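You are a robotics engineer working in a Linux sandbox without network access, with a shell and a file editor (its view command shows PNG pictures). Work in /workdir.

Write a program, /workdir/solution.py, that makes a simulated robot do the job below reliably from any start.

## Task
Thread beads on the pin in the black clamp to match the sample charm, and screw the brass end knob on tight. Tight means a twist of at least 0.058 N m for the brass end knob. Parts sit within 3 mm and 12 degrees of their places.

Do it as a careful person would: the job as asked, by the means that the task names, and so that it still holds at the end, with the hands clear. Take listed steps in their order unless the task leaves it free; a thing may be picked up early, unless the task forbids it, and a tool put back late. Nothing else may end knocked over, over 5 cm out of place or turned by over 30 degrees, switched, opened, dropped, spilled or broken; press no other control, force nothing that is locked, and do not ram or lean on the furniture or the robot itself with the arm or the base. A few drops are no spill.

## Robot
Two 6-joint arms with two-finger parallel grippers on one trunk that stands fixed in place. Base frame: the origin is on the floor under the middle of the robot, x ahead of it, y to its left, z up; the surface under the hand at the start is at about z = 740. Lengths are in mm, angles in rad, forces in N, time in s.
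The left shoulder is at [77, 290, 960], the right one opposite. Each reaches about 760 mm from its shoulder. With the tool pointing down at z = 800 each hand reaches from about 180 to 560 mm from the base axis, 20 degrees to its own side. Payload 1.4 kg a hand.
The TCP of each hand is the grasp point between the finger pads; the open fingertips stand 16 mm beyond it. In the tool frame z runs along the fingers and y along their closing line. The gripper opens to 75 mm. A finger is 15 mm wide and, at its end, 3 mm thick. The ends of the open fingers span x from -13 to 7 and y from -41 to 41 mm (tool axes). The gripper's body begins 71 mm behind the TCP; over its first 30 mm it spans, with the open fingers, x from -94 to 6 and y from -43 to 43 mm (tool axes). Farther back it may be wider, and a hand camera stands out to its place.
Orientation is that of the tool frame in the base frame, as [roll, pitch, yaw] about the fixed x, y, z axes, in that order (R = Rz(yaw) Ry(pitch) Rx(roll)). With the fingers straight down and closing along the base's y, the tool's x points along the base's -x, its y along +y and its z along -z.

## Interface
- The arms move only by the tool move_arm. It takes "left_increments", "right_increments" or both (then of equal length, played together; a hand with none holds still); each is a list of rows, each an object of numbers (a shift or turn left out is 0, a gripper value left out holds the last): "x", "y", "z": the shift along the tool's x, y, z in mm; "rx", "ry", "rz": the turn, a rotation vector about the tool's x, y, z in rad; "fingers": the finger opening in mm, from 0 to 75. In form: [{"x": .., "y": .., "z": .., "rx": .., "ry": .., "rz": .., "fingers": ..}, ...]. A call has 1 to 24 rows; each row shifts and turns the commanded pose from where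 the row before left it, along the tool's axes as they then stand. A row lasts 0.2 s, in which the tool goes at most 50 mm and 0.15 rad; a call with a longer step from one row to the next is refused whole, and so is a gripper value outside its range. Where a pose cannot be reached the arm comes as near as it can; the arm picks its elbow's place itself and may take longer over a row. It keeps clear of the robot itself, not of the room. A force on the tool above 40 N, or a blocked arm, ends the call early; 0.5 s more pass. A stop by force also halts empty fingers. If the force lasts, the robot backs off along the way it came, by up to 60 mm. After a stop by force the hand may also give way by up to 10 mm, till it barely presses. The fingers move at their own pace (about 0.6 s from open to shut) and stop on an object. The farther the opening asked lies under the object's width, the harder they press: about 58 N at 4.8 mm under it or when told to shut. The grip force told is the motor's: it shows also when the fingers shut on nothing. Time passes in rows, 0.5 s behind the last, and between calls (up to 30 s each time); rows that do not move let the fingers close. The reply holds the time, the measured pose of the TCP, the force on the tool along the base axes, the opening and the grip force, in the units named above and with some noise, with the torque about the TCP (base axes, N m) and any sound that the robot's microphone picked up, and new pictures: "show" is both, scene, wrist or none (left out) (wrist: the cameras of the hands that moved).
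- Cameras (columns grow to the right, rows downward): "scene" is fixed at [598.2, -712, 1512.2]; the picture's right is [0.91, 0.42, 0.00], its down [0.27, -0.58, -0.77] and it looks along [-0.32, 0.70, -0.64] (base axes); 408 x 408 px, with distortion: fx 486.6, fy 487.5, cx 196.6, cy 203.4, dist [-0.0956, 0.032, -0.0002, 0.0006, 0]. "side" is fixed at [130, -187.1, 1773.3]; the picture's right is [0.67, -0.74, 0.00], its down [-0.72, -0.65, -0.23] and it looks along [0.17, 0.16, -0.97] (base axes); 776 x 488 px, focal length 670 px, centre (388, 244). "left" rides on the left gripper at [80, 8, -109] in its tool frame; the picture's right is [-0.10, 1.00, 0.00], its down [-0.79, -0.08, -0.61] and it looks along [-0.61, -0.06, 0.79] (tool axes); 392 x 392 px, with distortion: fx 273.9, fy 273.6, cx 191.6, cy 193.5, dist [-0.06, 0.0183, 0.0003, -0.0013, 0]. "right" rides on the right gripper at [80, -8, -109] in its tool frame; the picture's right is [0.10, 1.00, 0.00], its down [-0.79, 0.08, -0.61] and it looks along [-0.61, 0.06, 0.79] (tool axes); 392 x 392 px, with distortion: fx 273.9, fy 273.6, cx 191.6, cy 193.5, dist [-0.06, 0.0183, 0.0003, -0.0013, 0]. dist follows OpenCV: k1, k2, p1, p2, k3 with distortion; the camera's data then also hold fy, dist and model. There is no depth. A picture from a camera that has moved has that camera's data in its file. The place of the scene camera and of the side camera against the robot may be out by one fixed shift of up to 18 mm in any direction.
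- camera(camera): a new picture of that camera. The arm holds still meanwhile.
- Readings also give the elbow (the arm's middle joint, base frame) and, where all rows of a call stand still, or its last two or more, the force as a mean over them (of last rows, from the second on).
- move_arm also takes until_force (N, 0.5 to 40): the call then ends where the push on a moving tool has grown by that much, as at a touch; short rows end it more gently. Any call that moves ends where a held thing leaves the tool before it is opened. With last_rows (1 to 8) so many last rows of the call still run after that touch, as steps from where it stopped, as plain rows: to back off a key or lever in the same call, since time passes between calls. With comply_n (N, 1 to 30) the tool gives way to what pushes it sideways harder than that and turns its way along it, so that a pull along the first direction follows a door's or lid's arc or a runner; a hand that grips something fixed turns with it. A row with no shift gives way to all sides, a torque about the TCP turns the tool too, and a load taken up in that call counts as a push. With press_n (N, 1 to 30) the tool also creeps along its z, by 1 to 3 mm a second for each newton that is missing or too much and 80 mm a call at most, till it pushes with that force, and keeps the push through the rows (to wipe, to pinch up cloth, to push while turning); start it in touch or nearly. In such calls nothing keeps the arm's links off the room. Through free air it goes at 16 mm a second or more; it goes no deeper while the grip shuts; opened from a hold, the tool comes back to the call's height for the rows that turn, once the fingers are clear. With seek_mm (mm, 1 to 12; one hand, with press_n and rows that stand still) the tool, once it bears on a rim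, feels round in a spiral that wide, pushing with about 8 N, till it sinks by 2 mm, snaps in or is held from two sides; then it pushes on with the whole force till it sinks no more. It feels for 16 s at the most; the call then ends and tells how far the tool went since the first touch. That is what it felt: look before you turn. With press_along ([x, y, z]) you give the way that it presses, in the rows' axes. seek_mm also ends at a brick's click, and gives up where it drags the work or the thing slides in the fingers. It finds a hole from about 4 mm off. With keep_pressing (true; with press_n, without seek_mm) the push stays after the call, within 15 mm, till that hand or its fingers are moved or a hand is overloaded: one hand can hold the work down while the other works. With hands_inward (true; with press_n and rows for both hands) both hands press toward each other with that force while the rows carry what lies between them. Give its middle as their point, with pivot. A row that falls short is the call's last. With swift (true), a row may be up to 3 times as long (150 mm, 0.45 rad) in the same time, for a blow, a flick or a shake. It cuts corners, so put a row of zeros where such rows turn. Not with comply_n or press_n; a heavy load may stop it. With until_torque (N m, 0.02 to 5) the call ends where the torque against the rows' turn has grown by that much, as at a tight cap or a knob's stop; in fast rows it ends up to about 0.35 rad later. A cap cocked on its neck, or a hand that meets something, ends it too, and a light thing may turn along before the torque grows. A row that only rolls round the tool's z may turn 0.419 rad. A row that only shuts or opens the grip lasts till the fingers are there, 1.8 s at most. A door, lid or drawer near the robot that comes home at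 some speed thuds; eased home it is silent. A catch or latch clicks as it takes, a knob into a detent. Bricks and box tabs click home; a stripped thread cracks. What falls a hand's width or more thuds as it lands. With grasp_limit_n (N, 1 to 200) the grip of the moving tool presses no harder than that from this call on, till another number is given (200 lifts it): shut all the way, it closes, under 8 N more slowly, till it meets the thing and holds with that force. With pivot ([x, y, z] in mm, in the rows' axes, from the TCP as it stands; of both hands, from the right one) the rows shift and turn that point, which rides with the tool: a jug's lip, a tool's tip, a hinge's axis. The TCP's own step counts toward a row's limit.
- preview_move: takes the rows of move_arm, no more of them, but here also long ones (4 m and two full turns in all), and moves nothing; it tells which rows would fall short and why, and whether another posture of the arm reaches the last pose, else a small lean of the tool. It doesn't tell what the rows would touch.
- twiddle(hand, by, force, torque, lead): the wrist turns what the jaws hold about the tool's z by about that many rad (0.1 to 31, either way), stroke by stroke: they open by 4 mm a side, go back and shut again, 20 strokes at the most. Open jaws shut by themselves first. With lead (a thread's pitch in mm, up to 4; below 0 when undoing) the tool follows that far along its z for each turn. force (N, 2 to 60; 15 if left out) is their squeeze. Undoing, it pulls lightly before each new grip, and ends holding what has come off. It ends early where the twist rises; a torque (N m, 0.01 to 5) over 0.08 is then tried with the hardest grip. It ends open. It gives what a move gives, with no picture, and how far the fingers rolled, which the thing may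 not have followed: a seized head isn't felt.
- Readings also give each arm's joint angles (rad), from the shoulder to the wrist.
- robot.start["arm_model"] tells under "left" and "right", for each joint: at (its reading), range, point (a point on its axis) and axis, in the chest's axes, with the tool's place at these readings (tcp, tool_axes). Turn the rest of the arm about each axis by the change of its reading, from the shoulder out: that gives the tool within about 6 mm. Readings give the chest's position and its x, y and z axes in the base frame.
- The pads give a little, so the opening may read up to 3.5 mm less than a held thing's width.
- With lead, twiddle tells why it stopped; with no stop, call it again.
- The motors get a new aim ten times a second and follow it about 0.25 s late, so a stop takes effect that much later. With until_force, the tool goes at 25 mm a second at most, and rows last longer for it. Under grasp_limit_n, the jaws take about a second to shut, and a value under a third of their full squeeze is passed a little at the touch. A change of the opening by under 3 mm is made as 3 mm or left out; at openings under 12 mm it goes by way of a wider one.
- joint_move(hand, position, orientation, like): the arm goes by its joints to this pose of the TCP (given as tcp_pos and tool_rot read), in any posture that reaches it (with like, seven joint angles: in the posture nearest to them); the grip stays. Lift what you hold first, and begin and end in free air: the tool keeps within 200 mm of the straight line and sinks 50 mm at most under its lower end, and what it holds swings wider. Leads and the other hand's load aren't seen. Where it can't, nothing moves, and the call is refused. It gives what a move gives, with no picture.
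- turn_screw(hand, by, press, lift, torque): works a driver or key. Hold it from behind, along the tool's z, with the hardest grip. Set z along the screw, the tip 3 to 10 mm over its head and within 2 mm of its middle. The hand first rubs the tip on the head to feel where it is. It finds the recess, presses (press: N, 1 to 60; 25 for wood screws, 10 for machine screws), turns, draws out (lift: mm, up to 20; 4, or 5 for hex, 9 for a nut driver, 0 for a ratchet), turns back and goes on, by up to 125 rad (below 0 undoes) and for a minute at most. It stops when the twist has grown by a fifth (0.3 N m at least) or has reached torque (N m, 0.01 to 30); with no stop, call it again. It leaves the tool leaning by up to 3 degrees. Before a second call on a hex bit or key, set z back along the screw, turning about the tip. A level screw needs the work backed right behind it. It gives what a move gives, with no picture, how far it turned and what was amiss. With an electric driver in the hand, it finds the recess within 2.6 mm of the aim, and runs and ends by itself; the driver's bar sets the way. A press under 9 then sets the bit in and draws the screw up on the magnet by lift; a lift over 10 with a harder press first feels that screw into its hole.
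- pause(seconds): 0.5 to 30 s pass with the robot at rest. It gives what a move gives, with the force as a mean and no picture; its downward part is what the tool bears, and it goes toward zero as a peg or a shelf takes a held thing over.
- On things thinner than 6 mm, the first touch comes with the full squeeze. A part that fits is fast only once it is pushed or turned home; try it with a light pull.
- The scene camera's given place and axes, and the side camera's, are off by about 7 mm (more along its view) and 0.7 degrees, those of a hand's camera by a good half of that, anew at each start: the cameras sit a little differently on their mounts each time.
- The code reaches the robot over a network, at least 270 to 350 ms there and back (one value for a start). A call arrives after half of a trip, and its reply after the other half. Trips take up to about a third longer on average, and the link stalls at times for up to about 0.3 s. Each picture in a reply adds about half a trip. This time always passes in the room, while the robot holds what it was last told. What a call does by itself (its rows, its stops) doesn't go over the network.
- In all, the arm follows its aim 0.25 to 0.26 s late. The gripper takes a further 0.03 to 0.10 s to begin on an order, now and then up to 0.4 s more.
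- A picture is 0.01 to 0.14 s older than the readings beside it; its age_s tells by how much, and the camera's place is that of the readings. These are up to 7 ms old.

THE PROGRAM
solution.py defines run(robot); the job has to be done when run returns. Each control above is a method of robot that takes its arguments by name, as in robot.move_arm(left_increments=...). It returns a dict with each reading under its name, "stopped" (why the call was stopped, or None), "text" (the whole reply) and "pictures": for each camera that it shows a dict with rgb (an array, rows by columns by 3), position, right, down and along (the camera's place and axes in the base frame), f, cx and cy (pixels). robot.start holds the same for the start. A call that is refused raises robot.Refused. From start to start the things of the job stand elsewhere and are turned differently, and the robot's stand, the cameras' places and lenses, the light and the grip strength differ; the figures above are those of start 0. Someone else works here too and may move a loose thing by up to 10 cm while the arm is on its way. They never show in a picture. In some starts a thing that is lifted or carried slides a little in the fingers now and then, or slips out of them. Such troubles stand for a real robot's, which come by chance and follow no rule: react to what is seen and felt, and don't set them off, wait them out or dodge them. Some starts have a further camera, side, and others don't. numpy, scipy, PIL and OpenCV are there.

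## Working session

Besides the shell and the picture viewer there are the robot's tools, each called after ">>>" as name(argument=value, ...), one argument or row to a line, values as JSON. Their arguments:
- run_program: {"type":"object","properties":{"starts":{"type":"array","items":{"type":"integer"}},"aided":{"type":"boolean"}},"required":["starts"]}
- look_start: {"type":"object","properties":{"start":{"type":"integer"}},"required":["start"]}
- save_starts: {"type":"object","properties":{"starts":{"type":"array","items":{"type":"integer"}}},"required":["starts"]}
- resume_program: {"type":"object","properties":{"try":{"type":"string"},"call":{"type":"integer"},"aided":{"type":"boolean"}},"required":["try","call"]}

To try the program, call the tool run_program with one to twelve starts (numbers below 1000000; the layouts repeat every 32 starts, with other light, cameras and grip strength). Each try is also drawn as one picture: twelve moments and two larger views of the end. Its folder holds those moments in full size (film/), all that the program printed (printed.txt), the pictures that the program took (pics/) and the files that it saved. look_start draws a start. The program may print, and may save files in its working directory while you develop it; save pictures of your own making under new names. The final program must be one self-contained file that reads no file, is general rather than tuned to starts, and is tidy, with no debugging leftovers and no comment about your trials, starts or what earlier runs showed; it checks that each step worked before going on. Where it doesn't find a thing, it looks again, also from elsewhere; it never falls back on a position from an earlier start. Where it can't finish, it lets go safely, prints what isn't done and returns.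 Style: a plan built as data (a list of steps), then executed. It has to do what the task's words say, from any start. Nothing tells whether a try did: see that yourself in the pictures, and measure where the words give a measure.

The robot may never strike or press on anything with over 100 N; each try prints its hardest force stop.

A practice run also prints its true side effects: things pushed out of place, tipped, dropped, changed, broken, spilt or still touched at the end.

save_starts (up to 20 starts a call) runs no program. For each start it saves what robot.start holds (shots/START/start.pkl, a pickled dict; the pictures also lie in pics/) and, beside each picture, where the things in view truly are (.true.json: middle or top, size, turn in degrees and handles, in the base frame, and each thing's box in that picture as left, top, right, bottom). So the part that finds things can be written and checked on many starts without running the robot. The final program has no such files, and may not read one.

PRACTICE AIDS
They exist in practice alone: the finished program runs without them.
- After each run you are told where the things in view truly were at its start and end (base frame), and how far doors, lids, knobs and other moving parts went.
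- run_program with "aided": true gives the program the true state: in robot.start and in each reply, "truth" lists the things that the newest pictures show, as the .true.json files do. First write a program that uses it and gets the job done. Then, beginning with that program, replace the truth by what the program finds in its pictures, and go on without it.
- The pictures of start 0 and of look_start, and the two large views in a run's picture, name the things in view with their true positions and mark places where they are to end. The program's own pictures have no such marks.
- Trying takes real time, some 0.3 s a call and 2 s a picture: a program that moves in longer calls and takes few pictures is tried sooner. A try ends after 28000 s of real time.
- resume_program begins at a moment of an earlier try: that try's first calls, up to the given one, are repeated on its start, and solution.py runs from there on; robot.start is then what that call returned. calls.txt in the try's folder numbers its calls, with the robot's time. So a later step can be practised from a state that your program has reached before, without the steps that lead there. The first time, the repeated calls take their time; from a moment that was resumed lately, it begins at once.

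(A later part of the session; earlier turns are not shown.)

```bash
cd /workdir; cat src/a_head.py src/b_geom.py src/c_arm.py
```

```text
"""Thread beads on the clamped pin to match the sample charm and screw the end knob on tight.

Lengths are in mm, angles in rad, forces in N. Poses are true poses in the base frame:
each arm's readings are corrected by errors that it learns from its own camera.
"""
import itertools
from collections.abc import Callable
from contextlib import suppress
from dataclasses import dataclass, field
from functools import cached_property, lru_cache

import cv2
import numpy as np
from scipy.ndimage import map_coordinates
from scipy.optimize import least_squares
from scipy.spatial import ConvexHull
from scipy.spatial.transform import Rotation

deg = np.radians
UP = np.array([0.0, 0.0, 1.0])


class Trouble(Exception):
    """A step could not be done, or its check failed."""


class Missing(Trouble):
    """A part is not where it was seen."""
# ---------------------------------------------------------------- the things of the job

TABLE = 740.0
BOARD = TABLE + 8           # top of a bead board
COLLAR = TABLE + 41.5       # where the first bead rests on the pin
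PIN_TIP = TABLE + 160
SAMPLE_TOP = TABLE + 171
HOLE = 2.25                 # radius of a bead's hole
WORK_AREA = np.array([[130.0, -420.0], [740.0, 420.0]])


def ball(radius, low, high):
    heights = radius * np.sin(np.linspace(np.arcsin(low / radius), np.arcsin(high / radius), 13))
    return np.column_stack([np.sqrt(radius ** 2 - heights ** 2), heights])


@dataclass(frozen=True, eq=False)
class Shape:
    name: str
    width: float
    below: float                # from the middle down to the foot
    above: float
    profile: np.ndarray = None  # radius and height of a turned shape; None for the cube

    def reach(self, cosines):
        """How far a turned shape reaches from its middle in directions with these cosines to its axis."""
        known = np.sin(deg(np.arange(-90, 91, 2)))
        return np.interp(cosines, known, (np.column_stack([np.sqrt(1 - known ** 2), known]) @ self.profile.T).max(1))

    @cached_property
    def corners(self):
        """Points whose hull is the upright shape."""
        if self.profile is None:
            signs = np.array(list(itertools.product((-1, 1), repeat=3)))
            return np.vstack([signs * (self.below - 1 + 0.9 * np.eye(3)[k]) for k in range(3)])
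        return np.array([(r * np.cos(a), r * np.sin(a), z)
                         for r, z in self.profile for a in deg(np.arange(0, 360, 12))])


ROUND = Shape("round", 21, 9.5, 9.5, ball(10.35, -9.5, 9.5))
CUBE = Shape("cube", 16, 8, 8)
BARREL = Shape("barrel", 15, 11, 11, np.array([(7.2 - 2.3 * z * z, 10.8 * z) for z in np.linspace(-1, 1, 7)]))
KNOB = Shape("knob", 17, 8.3, 8.5, np.array([(3.6, -8.35), (5.5, -7.4), (7, -5.9), (8.2, -4), (8.6, -2.1), (8.6, 2.2),
                                             (8.2, 4), (7, 5.8), (5.2, 7.3), (3, 8.25), (0, 8.45)]))
BEAD_SHAPES = (ROUND, CUBE, BARREL)


# ---------------------------------------------------------------- the arms' geometry

SIDES = {"left": 1.0, "right": -1.0}
LINKS = (((0, 0, 0), 2), ((20, 0, 0), 1), ((0, 0, 264), 1), ((245, 0, 60), 1),
         ((0, 0, -74), 0), ((0, 0, 0), 2))     # offset to each joint, and its axis
WRIST_TO_TCP = np.array([44.0, 0.0, 166.3])
FINGERS_DOWN = np.diag([-1.0, 1.0, -1.0])
LOWEST = np.array([-2.583, -1.536, -1.03, -3.107, -1.536, -2.059])
HIGHEST = np.array([2.583, 2.059, 1.483, -0.035, 1.536, 2.059])
BEAM_FRONT, BEAM_TOP = 160.0, 852.0             # the platform that carries the arms


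def unit(vectors):
    return vectors / np.linalg.norm(vectors, axis=-1, keepdims=True)


def wrap(angle, period=2 * np.pi):
    return (angle + period / 2) % period - period / 2


def turn(axis, angle):
    """Rotation matrices about the x, y or z axis (0, 1, 2)."""
    matrix = np.zeros(np.shape(angle) + (3, 3))
    i, j = (axis + 1) % 3, (axis + 2) % 3
    matrix[..., axis, axis] = 1
    matrix[..., i, i] = matrix[..., j, j] = np.cos(angle)
    matrix[..., j, i] = np.sin(angle)
    matrix[..., i, j] = -np.sin(angle)
    return matrix


def aim(yaw, pitch):
    """Tool axes with a level closing line, the fingers leaning by pitch toward yaw."""
    return turn(2, yaw) @ turn(1, -np.asarray(pitch)) @ FINGERS_DOWN


def shoulder(side):
    return np.array([60.0, 300.0 * side, 960.0])


def chain(side, joints):
    """The places of the first five joints and of the motor that juts from the wrist, and the TCP's place and axes."""
    place, axes, places = shoulder(side), np.eye(3), []
    for (offset, axis), angle in zip(LINKS, np.moveaxis(joints, -1, 0)):
        place = place + axes @ np.array(offset, float)
        places.append(place + (len(places) == 5) * 57 * axes[..., 0])
        axes = axes @ turn(axis, angle)
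    axes = axes @ FINGERS_DOWN
    return places, place + axes @ WRIST_TO_TCP, axes


def forward(side, joints):
    return chain(side, joints)[1:]


def inverse(side, place, axes):
    """Joint angles for TCP poses; NaN where a pose is too far."""
    wrist = place - axes @ WRIST_TO_TCP - shoulder(side)
    swing = np.arctan2(wrist[..., 1], wrist[..., 0])
    rest = turn(2, -swing) @ axes @ FINGERS_DOWN
    nod = np.arctan2(rest[..., 0, 2], rest[..., 2, 2])
    out = np.hypot(wrist[..., 0], wrist[..., 1]) - 20 + 74 * np.sin(nod)
    up = wrist[..., 2] + 74 * np.cos(nod)
    upper, lower = 264.0, np.hypot(245, 60)
    cosine = (out ** 2 + up ** 2 - upper ** 2 - lower ** 2) / (2 * upper * lower)
    bend = np.arccos(np.where(np.abs(cosine) <= 1, cosine, np.nan))
    lean = np.arctan2(out, up) - np.arctan2(lower * np.sin(bend), upper + lower * np.cos(bend))
    elbow = bend - np.arctan2(245, 60)
    return np.stack([swing, lean, elbow, nod - lean - elbow,
                     -np.arcsin(np.clip(rest[..., 1, 2], -1, 1)),
                     np.arctan2(rest[..., 1, 0], rest[..., 1, 1])], -1)


def sag(joints):
    """How much farther than their motors the arm's weight turns the links."""
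    lean, elbow, nod, tilt = np.moveaxis(joints[..., 1:5], -1, 0)
    out = 0.264 * np.sin(lean) + 0.252 * np.cos(lean + elbow - 0.24) - 0.37
    none = np.zeros_like(out)
    return deg(np.stack([none, 1.82 * out, none + 0.3, -0.86 * np.sin(lean + elbow + nod), -0.57 * np.sin(tilt), none], -1))


def joint_room(joints):
    """The least angle left to a joint's limit; below zero where out of reach."""
    return np.nan_to_num(np.minimum(joints - LOWEST, HIGHEST - joints).min(-1), nan=-1.0)


def box(xs, ys, zs):
    return np.array(list(itertools.product(xs, ys, zs)), float)


@lru_cache(None)
def hand_pieces(opening):
    """The hand as convex pieces, each given by its corners in tool axes; the fingers first."""
    tip = [(7, 3, 16), (-6, 3, 16), (7, 14, -30), (-55, 20, -30)]
    root = [(7, 14, -30), (-55, 20, -30), (7, 33, -60), (-96, 33, -50), (7, 33, -71), (-96, 33, -71)]
    fingers = [np.array([(x, side * (opening / 2 + y), z) for x, thick, z in piece for y in (0, thick)])
               for piece in (tip, root) for side in (-1, 1)]
    return fingers + [box((-94, 7), (-45, 45), (-101, -58)),       # rails
                      box((-78, -10), (-33, 33), (-195, -101)),    # motor and wrist
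                      box((-10, 102), (-22, 22), (-140, -102))]    # camera on its stick


# ---------------------------------------------------------------- moving an arm

FRICTION = deg([0.33, 1.05, 1.05, 0.8, 0.8, 0.75])   # by this much a moving joint trails its aim
JERK = deg([0.08, 0.2, 0.5, 0.2, 0.2, 0.2])          # scatter of a joint's smallest steps
PLAY = deg([0.14, 0.05, 0.04, 0.03, 0.15, 0.10])     # slack between motor and link
PUSH = deg(2.4)                                       # a shoulder this far behind its aim is bearing on something
WIDE = 75.0


class Arm:
    """One arm, driven in joint space, with its friction fed forward."""

    def __init__(self, robot, name):
        self.robot, self.name, self.side = robot, name, SIDES[name]
        self.errors = np.zeros(15)   # joint offsets, base shift, camera turn, camera shift
        self.table_tint = None
        self.opening = WIDE
        self.play = np.zeros(6)
        self.joints = self.command = self.read_joints(robot.start)
        self.reply = robot.start
        self.camera_place = np.array([80.0, 7.7 * self.side, -109.0])
        self.camera_axes = turn(2, deg(90 + 5.57 * self.side)) @ turn(0, deg(-37.68))

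    def read_joints(self, reply):
        axes = Rotation.from_euler("xyz", reply[f"{self.name}_tool_rot"]).as_matrix()
        return inverse(self.side, np.array(reply[f"{self.name}_tcp_pos"], float), axes)

    def reading(self, key):
        return self.reply[f"{self.name}_{key}"]

    def pose(self, joints=None):
        """The true TCP pose at these joint readings, or now."""
        joints = self.joints + self.play if joints is None else joints
        place, axes = forward(self.side, joints + sag(joints) + self.errors[:6])
        return place + self.errors[6:9], axes

    def point(self, held, joints=None):
        """Where a point given in tool axes truly is."""
        place, axes = self.pose(joints)
        return place + axes @ held

    def solve(self, point, axes, held=np.zeros(3)):
        """Joint readings that bring the tool point held to point."""
        joints = inverse(self.side, point - axes @ held - self.errors[6:9], axes) - self.errors[:6]
        return joints - sag(joints)

    def mount(self):
        """The camera's true place and axes in the tool frame."""
        twist = Rotation.from_rotvec(self.errors[9:12] - deg([0.4, 0, 0])).as_matrix()
        return self.camera_place + self.errors[12:], self.camera_axes @ twist

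    def camera(self, joints=None):
        place, axes = self.pose(joints)
        offset, twist = self.mount()
        return place + axes @ offset, axes @ twist

    def call(self, control, **arguments):
        try:
            return getattr(self.robot, control)(**arguments)
        except self.robot.Refused as refusal:
            raise Trouble(f"the {self.name} arm refused: {refusal}") from refusal

    def take(self, reply, via=None):
        """Note a reply's readings; via is a waypoint passed shortly before the end."""
        joints = self.read_joints(reply)
        for before, after in itertools.pairwise([self.joints, joints] if via is None else [self.joints, via, joints]):
            moved = np.sign(after - before) * np.maximum(np.abs(after - before) - deg(0.1), 0)
            self.play = np.clip(self.play - moved, -PLAY, PLAY)
        self.joints, self.reply = joints, reply

    def jump(self, joints):
        """Go by the robot's own joint move, which also tells us its aim anew."""
        place, axes = forward(self.side, joints)
        self.take(self.call("joint_move", hand=self.name, position=place.tolist(),
                            orientation=Rotation.from_matrix(axes).as_euler("xyz").tolist()))
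        self.command = np.array(joints)

    def halt(self):
        """Make the aim the pose that the arm has got to."""
        self.take(self.call("pause", seconds=0.5))
        self.jump(self.joints)

    def rows(self, waypoints, step):
        """The rows that lead the aim through joint waypoints, at most step mm each."""
        rows = []
        for goal in waypoints:
            goal = np.clip(goal, LOWEST + 0.005, HIGHEST - 0.005)
            places, axes = forward(self.side, np.linspace(self.command, goal, 9))
            far = np.linalg.norm(np.diff(places, axis=0), axis=1).max() / step
            turned = Rotation.from_matrix(axes[:-1].swapaxes(1, 2) @ axes[1:]).magnitude().max() / 0.13
            count = max(1, int(np.ceil(8 * max(far, turned))))
            places, axes = forward(self.side, np.linspace(self.command, goal, count + 1))
            for i in range(count):
                shift = (places[i + 1] - places[i]) @ axes[i]
                twist = Rotation.from_matrix(axes[i].T @ axes[i + 1]).as_rotvec()
                rows.append(dict(zip(("x", "y", "z", "rx", "ry", "rz"), [*shift.tolist(), *twist.tolist()])))
            self.command = goal
        return rows

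    def send(self, rows, via=None, **options):
        for first in range(0, len(rows), 24):
            reply = self.call("move_arm", **{f"{self.name}_increments": rows[first:first + 24]}, **options)
            if reply["stopped"] or first + 24 >= len(rows):
                self.take(reply, via)
            if reply["stopped"]:
                self.jump(self.joints)
                raise Trouble(f"the {self.name} arm was stopped: {reply['stopped']}")
        if np.abs(self.command - self.joints).max() > deg(7):
            self.jump(self.joints)
            raise Trouble(f"the {self.name} arm did not get where it was sent")

    def follow(self, path, step=35.0, bias=0.0, lead=FRICTION, **options):
        """Run along joint waypoints, each joint led by its friction while it moves."""
        path = np.vstack([self.joints, path])
        aims = []
        for start, goal in itertools.pairwise(path):
            ahead = lead * np.clip((goal - start) / deg(0.25), -1, 1) + bias
            aims.append(goal + ahead)
        rows = self.rows(aims, step) + [{}, {}]
        self.send(rows, via=path[-2] if len(path) > 3 else None, **options)

    def line(self, point, axes, held=np.zeros(3), step=20.0):
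        """Carry the tool point held to point along a straight line."""
        start = self.point(held)
        count = int(np.linalg.norm(point - start) / step) + 1
        now = self.pose()[1]
        twist = Rotation.from_matrix(now.T @ axes).as_rotvec()
        shares = np.linspace(0, 1, count + 1)[1:, None]
        path = self.solve(start + shares * (point - start),
                          now @ Rotation.from_rotvec(shares * twist).as_matrix(), held)
        if joint_room(path).min() < 0:
            raise Trouble(f"the {self.name} arm cannot reach there")
        self.follow(path, step * 1.5)

    def slopes(self, held):
        """How the tool point held moves with each joint: 3 by 6, mm per rad."""
        return (self.point(held, self.joints + 1e-4 * np.eye(6)) - self.point(held, self.joints)).T / 1e-4

    def settle(self, point, held=np.zeros(3), within=(1.0, 1.0, 1.0), tries=8):
        """Creep up to point by as few joints as will do, for a joint that sticks does not stray.

        within is the error allowed along x, y and z, or a matrix that maps an error to its share of what is allowed.
        """
        scale = np.diag(1 / np.array(within)) if np.ndim(within) == 1 else within
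        last = np.zeros(6)
        for _ in range(tries):
            miss = scale @ (point - self.point(held))
            if np.linalg.norm(miss) < 1:
                return True
            step = fewest_joints(scale @ self.slopes(held), miss)
            way = np.sign(step)
            strain = np.where(way * last > 0, way * (self.command - self.joints), 0)
            goal = self.joints + step + way * np.clip(strain, 0.9 * FRICTION, 2.2 * FRICTION)
            self.send(self.rows(np.linspace(self.command, goal, 3)[1:], 20) + [{}, {}])
            last = way
        return np.linalg.norm(scale @ (point - self.point(held))) < 1

    def sink(self, depth, held):
        """Lower the tool point held by the shoulder alone, which leaves the other joints stuck where they are.

        It pushes with a few newtons at most; returns whether it got all the way.
        """
        goal, lead = self.point(held)[2] - depth, FRICTION[1]
        for _ in range(5):
            joints = self.joints.copy()
            joints[1] += min((goal - self.point(held)[2]) / self.slopes(held)[2, 1] + lead, PUSH + deg(0.3))
            self.send(self.rows([joints], 5) + [{}, {}])
            lead = (self.command - self.joints)[1]
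            if self.point(held)[2] < goal + 1.2:
                return True
            if lead > PUSH:
                break
        return False

    def sinking_way(self, held):
        """How the tool point held shifts for each mm that it sinks."""
        way = self.slopes(held)[:, 1]
        return -way / way[2]

    def relax(self):
        """Take the strain off the joints without moving."""
        self.send(self.rows([self.joints], 30) + [{}])

    def fingers(self, opening, force=None):
        """Open or shut the grip; returns the opening that it gets to."""
        options = {} if force is None else {"grasp_limit_n": force}
        self.send(self.rows([self.joints], 30) + [{"fingers": opening}], **options)
        self.opening = opening or self.reading("width")
        return self.reading("width")

    def look(self):
        return View(self, self.robot.camera(camera=self.name)["pictures"][self.name])


def fewest_joints(slopes, miss):
    """The joint step that best makes up miss, given each moving joint's jerk."""
    best, least = None, np.inf
    for count in (1, 2, 3):
        for chosen in map(list, itertools.combinations(range(6), count)):
            part = slopes[:, chosen]
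            angles = np.linalg.solve(part.T @ part + np.eye(count) / deg(2.5) ** 2, part.T @ miss)
            cost = (np.sum((miss - part @ angles) ** 2) + np.sum((part * JERK[chosen]) ** 2) * 0.5
                    + np.sum((angles / deg(2.5)) ** 2))
            if cost < least:
                best, least = np.zeros(6), cost
                best[chosen] = angles
    return best
```

```bash
cd /workdir; cat src/h_hand.py
```

```text
# ---------------------------------------------------------------- handling a part

SQUEEZE = 20.0
GAP = 9.0            # between the pin's tip and a part that is being lined up
say = print


def shares(yaw, *allowed):
    """The matrix that maps an error to its share of what is allowed along yaw, across it and upward."""
    return turn(2, yaw).T / np.array(allowed)[:, None]


def lowest_fingertip(arm):
    place, axes = arm.pose()
    return place[2] + (np.vstack(hand_pieces(round(arm.opening))[:2]) @ axes[2]).min()


def identify(world, part, views):
    """Learn a lying part's shape, axes and place from pictures of it, leaving out those that disagree."""
    spots = {view: colour_spot(view, part.colour, part.middle, 14) for view in views}
    views = [view for view in views if spots[view][1] > 0.1]
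    while len(views) >= 2:
        shape, axes, places, fault = recognise(views, [moved_to(view, part.middle, spots[view][0]) for view in views],
                                               part.colour, BEAD_SHAPES + (KNOB,) * (part.colour == "gold"))
        height = world.floor(part.middle[None])[0] + rest_height(shape, axes)
        middle, misses = meet(views, places, np.r_[part.middle[:2], height], (10, 10, 0.5))
        say("identify", views[0].arm.name, part.colour, shape.name, middle, "tilt %.0f fault %.2f" % (np.degrees(np.arccos(axes[2, 2])), fault), misses)
        if fault < 0.45 and misses.max() < 3 + 0.5 * len(views):
            part.shape, part.axes, part.middle = shape, axes, middle
            return
        del views[misses.argmax()]
    raise Missing(f"the {part.colour} part is no longer where it was")


def sight(arm, part, span, spread):
    """Correct a lying part's place by one more picture."""
    view = arm.look()
    pixel, fill = colour_spot(view, part.colour, part.middle, span)
    if fill < 0.1:
        raise Missing(f"the {part.colour} part is no longer where it was")
    place, fault = place_in(view, part.shape, moved_to(view, part.middle, pixel), part.axes, 5, part.colour)
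    before = part.middle
    part.middle = meet([view], [place], part.middle, spread)[0]
    say(" sight", part.middle - before, "fill %.2f fault %.2f" % (fill, fault))


def touch_down(arm, middle, held):
    """Lower the tool point held toward middle till the hand, or what it holds, bears on the ground."""
    for rise in (4, -3, -8):
        arm.settle(middle + rise * UP - 5 * arm.sinking_way(held) * (1, 1, 0), held, (1.5, 1.5, 2.5), tries=4)
        if not arm.sink(11, held):
            return
    raise Trouble("the fingers find no ground")


def centre_on(grip):
    """Bring the open fingers' middle onto the part, which lies between them already."""
    arm, part = grip.arm, grip.part
    for _ in range(4):
        ok = arm.settle(part.middle, grip.held, shares(grip.yaw, 1.3, 0.3, 1.1), tries=12)
        sight(arm, part, 4, (1, 1, 2))
        miss = shares(grip.yaw, 2, 0.5, 2) @ (part.middle - arm.point(grip.held))
        say(" at", ok, miss * (2, 0.5, 2))
        if np.abs(miss).max() < 1:
            break


def grasp(grip):
    """From over the part: bring the fingers round it and shut them."""
    arm, part = grip.arm, grip.part
    sight(arm, part, 12, (4, 4, 1.5))
    for rise in (18, 7):
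        arm.line(part.middle + rise * UP, grip.axes, grip.held, step=8)
        sight(arm, part, 6, (2, 2, 0.7))
    touch_down(arm, part.middle, grip.held)
    height = lowest_fingertip(arm) + rest_height(part.shape, part.axes)
    say(" touch %.1f" % (height - part.middle[2]), turn(2, grip.yaw).T @ (arm.point(grip.held) - part.middle), arm.reading("mean force"))
    if abs(height - part.middle[2]) > 12:
        raise Trouble("the fingers bear on something")
    part.middle = np.r_[part.middle[:2], height]
    sight(arm, part, 9, (6, 6, 0.1))
    centre_on(grip)
    place, axes = arm.pose()
    grip.held, grip.part_axes = (part.middle - place) @ axes * (1, 0, 1), axes.T @ part.axes
    width = arm.fingers(0, SQUEEZE)
    say(" width", width, arm.reading("grasp_force"))
    if abs(width - part.shape.width + 0.8) > 2.5:
        raise Trouble(f"the fingers did not close on the {part.colour} part as they should")


def check_hold(grip, view, doubt=0.08):
    """See how the part sits between the fingers; returns its place. A slide is believed if it fits better by doubt."""
    part, (place, axes) = grip.part, grip.arm.pose(view.joints)
    if grip.arm.reading("width") < part.shape.width - 4:
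        raise Trouble(f"the {part.colour} part has slipped from the fingers")
    middle = place + axes @ grip.held
    (seen, fault), (slid, slid_fault) = (place_in(view, part.shape, middle, axes @ grip.part_axes, span, part.colour)
                                         for span in (0, 10))
    seen = slid if slid_fault < fault - doubt else seen
    say(" hold", grip.held, (seen - middle) @ axes, "fault %.2f %.2f" % (fault, slid_fault))
    grip.held = (seen - place) @ axes
    if part.shape is ROUND and axes[2] @ grip.part_axes[:, 2] > np.cos(deg(20)) and part.is_upright:
        hinge = unit(np.cross(axes[:, 1], UP))
        axis = Rotation.from_rotvec(hinge * lean_across(view, seen, hinge)).apply(UP) @ axes
        grip.part_axes = along(unit(grip.part_axes[:, 2] * (1, 0, 1) + axis * (0, 1, 0)))
        say("  lean %.0f" % np.degrees(axis[1]))
    return seen


class Lineup:
    """One hand holds a part over the pin; its own camera shows the error across, the other hand's the error along."""

    def __init__(self, world, grip, yaw):
        self.world, self.grip, self.yaw, self.arm = world, grip, yaw, grip.arm
        self.watcher = world.other(grip.arm)
        level = aim(yaw, grip.pitch)
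        self.axes = along(level @ grip.part_axes[:, 2]).T @ level
        self.tip = self.watched_tip = np.r_[world.pin, PIN_TIP]     # as each of the two arms reckons

    def stand_off(self):
        """Hold the part well over the tip, and forget what was measured."""
        self.tip = self.watched_tip = np.r_[self.world.pin, PIN_TIP]
        start = self.arm.point(self.grip.mouth)
        if start[2] < PIN_TIP + GAP:
            self.arm.line(np.r_[start[:2], PIN_TIP + 2 * GAP], self.axes, self.grip.mouth, step=8)
        self.arm.line(self.tip + 2 * GAP * UP, self.axes, self.grip.mouth, step=8)
        self.arm.settle(self.tip + 2 * GAP * UP, self.grip.mouth, (3, 3, 3))

    def watch_from(self, angle):
        self.watcher.follow(self.world.route_to_view(self.watcher, self.tip + 10 * UP, self.yaw + self.arm.side * angle,
                                                     deg(40), 230, latitude=deg(18)))

    def tip_in(self, view, tip, covered):
        """The tip's place in a picture; of a tip that may be covered by so many mm, only the place sideways."""
        foot = np.r_[tip[:2], tip[2] + self.world.stack_top - PIN_TIP]
        if covered is not None and tip[2] - covered < foot[2] + 3:
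            return tip
        seen, clarity = pin_tip_in(view, tip - (covered or 0) * UP, foot, 12 if covered is None else 5)
        say("  pin", view.arm.name, seen - tip, "clarity %.2f" % clarity)
        if covered is None:
            return seen
        across = unit(np.cross(seen - view.camera()[0], UP))
        return tip + across * (across @ (seen - tip)) if clarity > 0.3 else tip

    def measure(self, covered=None):
        """Learn from both hands' pictures where the tip is for the holding arm."""
        grip = self.grip
        own, side = self.arm.look(), self.watcher.look()
        middle = check_hold(grip, own)
        tip, self.watched_tip = self.tip_in(own, self.tip, covered), self.tip_in(side, self.watched_tip, covered)
        way = unit((tip - own.camera()[0]) * (1, 1, covered is None))
        shift, (place, axes) = self.watched_tip - tip, self.arm.pose(own.joints)
        near = max(hand_pieces(round(self.arm.opening))[:2], key=lambda finger: finger.mean(0) @ axes.T @ (side.camera()[0] - middle))
        hidden = np.zeros(side.light.shape, np.uint8)
        fill_hull(hidden, side.project(place + shift + near @ axes.T), 1)
        (far, high), score = seen_aside(side, grip.part, middle + shift, axes @ grip.part_axes, way, grown(hidden, 2),
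                                        4.0 if covered else 1.5)
        self.tip = tip - far * way - high * UP
        say(" measure far %.2f high %.2f score %.2f" % (far, high, score), "tip", self.tip, "miss", self.miss())

    def miss(self):
        """From where the mouth would get by sinking to the tip: along the yaw, across it; and the gap."""
        gap = self.arm.point(self.grip.mouth)[2] - self.tip[2]
        landing = self.arm.point(self.grip.mouth) + gap * self.arm.sinking_way(self.grip.mouth)
        return np.r_[(self.tip - landing) @ turn(2, self.yaw)[:, :2], gap]

    def line_up(self, offset):
        """Bring the mouth to where sinking takes it onto the tip, or offset beyond it along the yaw."""
        arm, grip = self.arm, self.grip
        self.measure()
        for _ in range(5):
            way = arm.sinking_way(grip.mouth)
            slant = np.eye(3) + np.outer(way * (1, 1, 0), UP)
            arm.settle(self.tip + offset * turn(2, self.yaw)[:, 0] - GAP * way, grip.mouth,
                       shares(self.yaw, 0.4, 0.25, 2.5) @ slant, tries=16)
            self.measure(covered=0)
            if np.hypot(*(self.miss()[:2] + (offset, 0))) < 0.55:
                return

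    def enter(self, depth):
        """Sink onto the pin; returns whether the tip is now in the hole, which it enters by depth."""
        went = self.arm.sink(self.miss()[2] + depth + 1, self.grip.mouth)
        by_reading = -self.miss()[2]
        self.measure(covered=max(by_reading, 0) + 3)
        offset = (self.tip - self.arm.point(self.grip.mouth)) @ turn(2, self.yaw)
        say(" SUNK", went, "%.1f" % by_reading, offset, self.arm.reading("mean force"))
        return offset[2] > 0.55 * depth and np.hypot(*offset[:2]) < 4


# ---------------------------------------------------------------- screwing

BEARING_DOWN = deg([0, 0.4, 0.2, 0, 0, 0])      # so that the knob never draws the pin out of its clamp


def swing(stroke, middle, held, start, end, bias=0.0):
    """Turn the hand from one yaw to another about the upright through middle."""
    yaws = np.linspace(start, end, int(abs(end - start) / deg(7)) + 2)[1:]
    stroke.arm.follow(stroke.arm.solve(middle, aim(yaws, stroke.pitch), held), bias=bias)


def swing_back(stroke, knob, rise):
    """Take the open fingers back to the stroke's start, and measure the knob on the pin from both its ends."""
    views = [stroke.arm.look()]
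    swing(stroke, knob.middle + rise * UP, KNOB_HOLD, stroke.end, stroke.start)
    views.append(stroke.arm.look())
    pixels, fills = zip(*(colour_spot(view, knob.colour, knob.middle, 14) for view in views))
    if min(fills) < 0.2:
        raise Trouble("the knob is not on the pin")
    places = [place_in(view, KNOB, moved_to(view, knob.middle, pixel), knob.axes, 5, knob.colour)[0]
              for view, pixel in zip(views, pixels)]
    knob.middle, misses = meet(views, places, knob.middle, (6, 6, 1))
    say(" knob", knob.middle, "miss %.1f" % misses.max())


def read_twist(arm, count):
    """The torque on the hand about the upright, as a mean of several readings."""
    twists = [arm.reading("wrist_torque")[2]]
    for _ in range(count - 1):
        arm.send([{}])
        twists.append(arm.reading("wrist_torque")[2])
    say("  twists", twists)
    return np.mean(twists)


def idle_twist(stroke, knob):
    """The twist that the arm's own friction shows at the end of a stroke with open fingers."""
    swing(stroke, knob.middle, KNOB_HOLD, stroke.start, stroke.end, BEARING_DOWN)
    return read_twist(stroke.arm, 12)


def turn_knob(stroke, knob, squeeze):
    """With the open fingers round the knob: shut them, turn it and let go; returns the twist read at the end."""
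    arm = stroke.arm
    arm.settle(knob.middle, KNOB_HOLD, shares(stroke.start, 2.5, 1.8, 2))
    place, axes = arm.pose()
    held = (knob.middle - place) @ axes * (1, 0, 1)
    say(" regrip", turn(2, stroke.start).T @ (knob.middle - arm.point(KNOB_HOLD)))
    width = arm.fingers(0, squeeze)
    if abs(width - KNOB.width) > 2.5:
        raise Trouble("the fingers did not close on the knob as they should")
    force = arm.reading("grasp_force")
    swing(stroke, arm.point(held), held, stroke.start, stroke.end, BEARING_DOWN)
    twist = read_twist(arm, 4)
    say(" STROKE w %.1f %.1f f %.1f" % (width, arm.reading("width"), force), "twist", arm.reading("wrist_torque"), "lag", np.degrees(arm.command - arm.joints), arm.point(held) - knob.middle, arm.reading("mean force"), arm.reply.get("sound"))
    arm.fingers(KNOB_OPENING)
    return twist
```

```bash
cd /workdir; cat src/k_job.py
```

```text
# ---------------------------------------------------------------- the job

PARKED = deg([20, -2, 5, -8, 0, 0])
SURVEY = ((200, 170, -15, 0), (230, 290, 0, 0), (420, 300, 25, 8), (620, 290, -20, 0), (630, 110, 25, -8),
          (470, 140, -35, 0), (630, 20, 10, 0), (560, -40, -10, 0), (380, 10, 15, -10), (300, -90, 20, 0),
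          (210, -30, 5, 0), (200, 60, -10, 10), (300, 130, 35, 0))     # x, y, swing and roll of each look
TIGHT = 0.058               # N m
STROKES = 70
ATTEMPTS = 5


class Job:
    """The steps of the job. Each checks its result, raises Trouble if it fails, and may then be tried again."""

    def __init__(self, robot):
        self.arms = [Arm(robot, name) for name in SIDES]
        self.world = World(self.arms)
        self.random = np.random.default_rng(0)
        self.beads = []             # the sample's colours and shapes, from the bottom up
        self.grip = None            # of a part that must not be dropped
        self.lost_at = WORK_AREA.mean(0)
        self.is_retry = False

    # moving and looking

    def park(self, arm):
        goal = PARKED * (arm.side, 1, 1, 1, 1, 1)
        if np.abs(arm.joints - goal).max() > deg(4):
            arm.follow(self.world.route(arm, goal))

    def go(self, arm, goal, without=()):
        """Take one arm to joint readings by a clear way, the other one being parked."""
        self.park(self.world.other(arm))
        arm.follow(self.world.route(arm, goal, without))

    def look(self, arm, target, swing, pitch, distance, aside=0.0):
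        """A picture of target; from a little elsewhere when a step is tried again."""
        self.park(self.world.other(arm))
        yaw = heading(arm, target) + swing + self.is_retry * deg(self.random.uniform(-25, 25))
        arm.follow(self.world.route_to_view(arm, target, yaw, pitch, distance, aside))
        return arm.look()

    def look_round(self, target, swings, pitch, distance, arm=None):
        """Pictures of target from several sides, by the arm that gets the best ones."""
        def cost(arm):
            return np.linalg.norm(target - shoulder(arm.side)) / 100 + sum(
                next(self.world.viewpoints(arm, target, heading(arm, target) + swing, pitch, distance), (None, np.inf))[1]
                for swing in swings)

        arm = arm or min(self.arms, key=cost)
        return [self.look(arm, target, swing, pitch, distance) for swing in swings]

    def look_over(self, arm, near, within):
        """Pictures of the table from above, as far as it lies within so many mm of near."""
        return [self.look(arm, np.array([x, y * arm.side, TABLE]), deg(swing * arm.side), deg(-12), 330, deg(aside * arm.side))
                for x, y, swing, aside in SURVEY if np.hypot(x - near[0], y * arm.side - near[1]) < within]

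    def withdraw(self, arm):
        """Open the fingers and lift the hand clear of what is round it."""
        place, axes = arm.pose()
        if arm.reading("width") < KNOB_OPENING - 3:
            arm.fingers(max(arm.reading("width") + 14, KNOB_OPENING))
        over_pin = self.world.pin is not None and np.linalg.norm(place[:2] - self.world.pin) < 35
        clear = PIN_TIP + 45 if over_pin else TABLE + 55
        if place[2] < clear - 5:
            arm.line(np.r_[place[:2], clear], axes, step=10)
        if arm.reading("width") < WIDE - 2:
            arm.fingers(WIDE)

    # finding parts

    def inspect(self, part):
        """Look at a part from several sides to learn its shape, its axes and its place."""
        views = self.look_round(part.middle, deg([-50, 0, 50]), deg(5), 170)
        identify(self.world, part, views)
        if part.shape is KNOB or not part.is_upright:
            views += self.look_round(part.middle, deg([100, 35, -35, -100]), deg(25), 170, views[0].arm)
            identify(self.world, part, views)

    def locate(self, colour, shape):
        """The loose part of this colour and shape, freshly inspected."""
        def oddness(part):
            return (part.shape is not shape, (part.yellowness < 0.65) != (shape is KNOB) and colour == "gold",
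                    part.middle[2] > BOARD + 5, -part.size)

        world = self.world
        for within in (0, 230, np.inf):
            world.find_parts([view for arm in self.arms for view in self.look_over(arm, self.lost_at, within)])
            for part in sorted((part for part in world.parts if part.colour == colour), key=oddness):
                if part.shape in (None, shape) or within == np.inf:
                    try:
                        self.inspect(part)
                    except Missing:
                        self.lost_at = part.middle[:2]
                        world.parts.remove(part)
                        continue
                    if part.shape is shape:
                        return part
        raise Trouble(f"no {colour} {shape.name} part is to be found")

    # handling parts

    def pick(self, grip):
        arm, part = grip.arm, grip.part
        self.park(self.world.other(arm))
        arm.fingers(grip.opening)
        self.go(arm, arm.solve(part.middle + HOVER * UP, grip.axes, grip.held), without=(part,))
        grasp(grip)
        self.world.parts.remove(part)
        self.grip = grip
        arm.line(arm.point(grip.held) + HOVER * UP, grip.axes, grip.held, step=10)
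        check_hold(grip, arm.look(), doubt=0)

    def put_down(self, grip):
        """Stand the held part on a free spot of the table, as upright as the hand can turn it."""
        arm, part = grip.arm, grip.part
        berth, cost = best_berth(grip, berths(self.world, part))
        if cost == np.inf:
            raise Trouble("there is no place to put the part down")
        axes = aim(berth.yaw, berth.pitch)
        middle = np.r_[berth.spot, TABLE + rest_height(part.shape, axes @ grip.part_axes)]
        say(" berth", berth.spot, np.degrees([berth.yaw, berth.pitch]), "tilt %.0f" % np.degrees(np.arccos((axes @ grip.part_axes)[2, 2])))
        self.go(arm, arm.solve(middle + HOVER * UP, axes, grip.held))
        check_hold(grip, arm.look())
        arm.line(middle + 7 * UP, axes, grip.held, step=8)
        touch_down(arm, middle, grip.held)
        self.grip = None
        part.middle = np.r_[arm.point(grip.held)[:2], middle[2]]
        self.world.parts.append(part)
        self.withdraw(arm)

    def fetch(self, colour, shape):
        """Take a part so that it can be set on the pin; one that lies ill for that is first put down elsewhere."""
        for _ in range(5):
            part = self.locate(colour, shape)
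            grip = grip_for_pin(self.world, part) if part.is_upright else None
            self.pick(grip or grip_for_table(self.world, part))
            if grip:
                return grip
            self.put_down(self.grip)
        raise Trouble(f"the {colour} part cannot be stood up within reach")

    def set_on_pin(self, grip, depth):
        """Line the held part's hole up with the pin, and lower it till the pin is depth deep in it."""
        arm, world = grip.arm, self.world
        lineup = Lineup(world, grip, pin_yaw(world, arm, grip.part.shape, grip.pitch, grip.held)[0])
        self.go(arm, arm.solve(lineup.tip + HOVER * UP, lineup.axes, grip.mouth))
        for angle, offset in itertools.product(WATCH, (0, 0.9, -0.9)):
            lineup.stand_off()
            if offset == 0:
                lineup.watch_from(angle)
            lineup.line_up(offset)
            if lineup.enter(depth):
                self.grip = None
                self.park(lineup.watcher)
                return lineup
        raise Trouble("the pin does not go into the hole")

    def is_threaded(self, colour, shape):
        """Whether a bead hides the pin where the next one belongs."""
        middle = np.r_[self.world.pin, self.world.stack_top + shape.below]
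        views = self.look_round(middle, deg([-20, 20]), deg(35), 200)
        say(" threaded?", [round(bare_pin(view, middle), 2) for view in views], [front_colours(view, middle) for view in views])
        return all(bare_pin(view, middle) < 0.8 or front_colours(view, middle)[COLOURS.index(colour)] > 0.75 for view in views)

    def knob_on_pin(self):
        """The knob, if it sits on the pin's tip."""
        top = np.r_[self.world.pin, PIN_TIP + 2]
        views = self.look_round(top, deg([-30, 30]), deg(30), 200)
        pixels, fills = zip(*(colour_spot(view, "gold", top, 14) for view in views))
        say(" knob on pin?", fills)
        if min(fills) < 0.25:
            return None
        middle = meet(views, [moved_to(view, top, pixel) for view, pixel in zip(views, pixels)], top, (5, 5, 3))[0]
        return Part("gold", middle, shape=KNOB, axes=np.eye(3))

    def read_column(self, spot):
        """The beads of the charm that stands at spot."""
        views = self.look_round(np.r_[spot, (COLLAR + SAMPLE_TOP) / 2], deg([-45, -15, 15, 45]), deg(35), 210)
        return read_charm(views, np.r_[spot, SAMPLE_TOP - KNOB.above])

    # the steps

    def get_ready(self):
        for arm in self.arms:
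            arm.jump(arm.joints)
            place, axes = arm.pose()
            if place[2] < SAMPLE_TOP + 60:
                arm.line(np.r_[place[:2], SAMPLE_TOP + 75], aim(np.arctan2(-axes[0, 1], axes[1, 1]), deg(5)))
            self.withdraw(arm)

    def survey(self):
        """Look over the table with both hands, learn the arms' errors and find the things."""
        world, views = self.world, []
        world.pin = world.sample = None
        for arm in self.arms:
            own = self.look_over(arm, self.lost_at, np.inf)
            arm.table_tint = table_tint(own)
            views += own
        calibrate(self.arms, views, lambda blob: True)
        world.find_fixtures(views)
        calibrate(self.arms, views, world.is_loose, (7, 5, 4, 3, 3))
        world.find_fixtures(views)
        world.find_boards(views)
        world.find_bare_spots(views)
        world.find_parts(views)

    def read_sample(self):
        self.beads = self.read_column(self.world.sample)
        say("sample", [(colour, shape.name) for colour, shape in self.beads])
        if not 0 < PIN_TIP - COLLAR - sum(shape.below + shape.above for _, shape in self.beads) < 12:
            raise Trouble("the beads read off the sample would not fill the pin")

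    def thread(self, colour, shape):
        world = self.world
        if not (self.is_retry and self.is_threaded(colour, shape)):
            grip = self.fetch(colour, shape)
            lineup = self.set_on_pin(grip, 10)
            depth = min(PIN_TIP - world.stack_top - 7, 55)
            grip.arm.line(lineup.tip - depth * UP, lineup.axes, grip.mouth, step=8)
            grip.arm.fingers(shape.width + 22)
            self.withdraw(grip.arm)
            if not self.is_threaded(colour, shape):
                raise Trouble("the bead is not on the pin")
        world.stack_top += shape.below + shape.above

    def seat_knob(self):
        """The knob on the pin's tip, where it is put unless it is there."""
        knob = self.knob_on_pin() if self.is_retry else None
        if knob is None:
            grip = self.fetch("gold", KNOB)
            self.set_on_pin(grip, 3.5)
            self.withdraw(grip.arm)
            knob = self.knob_on_pin()
        if knob is None:
            raise Trouble("the knob did not stay on the pin")
        return knob

    def surround(self, knob):
        """Bring a hand's open fingers round the knob on the pin, at the start of the stroke that is returned."""
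        for arm in self.arms:
            self.park(arm)
        stroke = best_stroke(self.world)
        arm = stroke.arm
        arm.fingers(KNOB_OPENING)
        self.go(arm, arm.solve(knob.middle + 25 * UP, aim(stroke.end, stroke.pitch), KNOB_HOLD), without=("pin",))
        swing_back(stroke, knob, 25)
        for rise in (12, 1):
            arm.line(knob.middle + rise * UP, aim(stroke.start, stroke.pitch), KNOB_HOLD, step=6)
            sight(arm, knob, 8, (2, 2, 1))
        return stroke

    def screw_on_knob(self):
        """Turn the knob till the twist, less the arm's own friction, has been over TIGHT for several strokes."""
        knob = self.seat_knob()
        stroke = self.surround(knob)
        idle, firm = idle_twist(stroke, knob), 0
        for _ in range(STROKES):
            swing_back(stroke, knob, 0)
            twist = turn_knob(stroke, knob, SQUEEZE) - idle
            firm = firm + 1 if twist > TIGHT else 0
            say(" twist %.3f idle %.3f" % (twist, idle))
            if firm == 3:
                self.withdraw(stroke.arm)
                return
        raise Trouble("the knob does not get tight")

    def check_charm(self):
        if self.read_column(self.world.pin) != self.beads:
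            raise Trouble("the charm does not look like the sample")

    def clear_hands(self):
        for arm in self.arms:
            self.withdraw(arm)
            self.park(arm)

    def recover(self):
        """After trouble: put down what is held, and take the hands away."""
        for arm in self.arms:
            with suppress(Trouble):
                arm.halt()
        if self.grip:
            arm, part = self.grip.arm, self.grip.part
            place, axes = arm.pose()
            self.lost_at = place[:2]
            with suppress(Trouble):
                if arm.reading("width") > part.shape.width - 4:
                    arm.line(place + 25 * UP, axes, step=8)
                    self.put_down(self.grip)
            self.grip = None
        for action, arm in itertools.product((self.withdraw, self.park), self.arms):
            with suppress(Trouble):
                action(arm)


# ---------------------------------------------------------------- the plan

@dataclass
class Step:
    name: str
    action: Callable
    arguments: tuple = ()


def preparation(job):
    return [Step("get the hands ready", job.get_ready),
            Step("find the things on the table", job.survey),
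            Step("read the sample charm", job.read_sample)]


def assembly(job):
    return [*(Step(f"thread the {colour} {shape.name} bead", job.thread, (colour, shape)) for colour, shape in job.beads),
            Step("screw the end knob on tight", job.screw_on_knob),
            Step("compare the charm with the sample", job.check_charm),
            Step("take the hands clear", job.clear_hands)]


def execute(job, plan):
    """Carry out the steps in order; returns the names of those left undone."""
    for index, step in enumerate(plan):
        for attempt in range(ATTEMPTS):
            job.is_retry = attempt > 0
            try:
                step.action(*step.arguments)
                break
            except Exception as trouble:
                print(f"Trouble at the step '{step.name}': {trouble}.")
                say("TROUBLE", step.name, trouble)
                job.recover()
        else:
            return [step.name for step in plan[index:]]
    return []


def run(robot):
    job = Job(robot)
    undone = execute(job, preparation(job))
    undone = undone + ["make the charm"] if undone else execute(job, assembly(job))
    print("Not done: " + "; ".join(undone) + "." if undone else "The charm matches the sample and its knob is tight.")
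```

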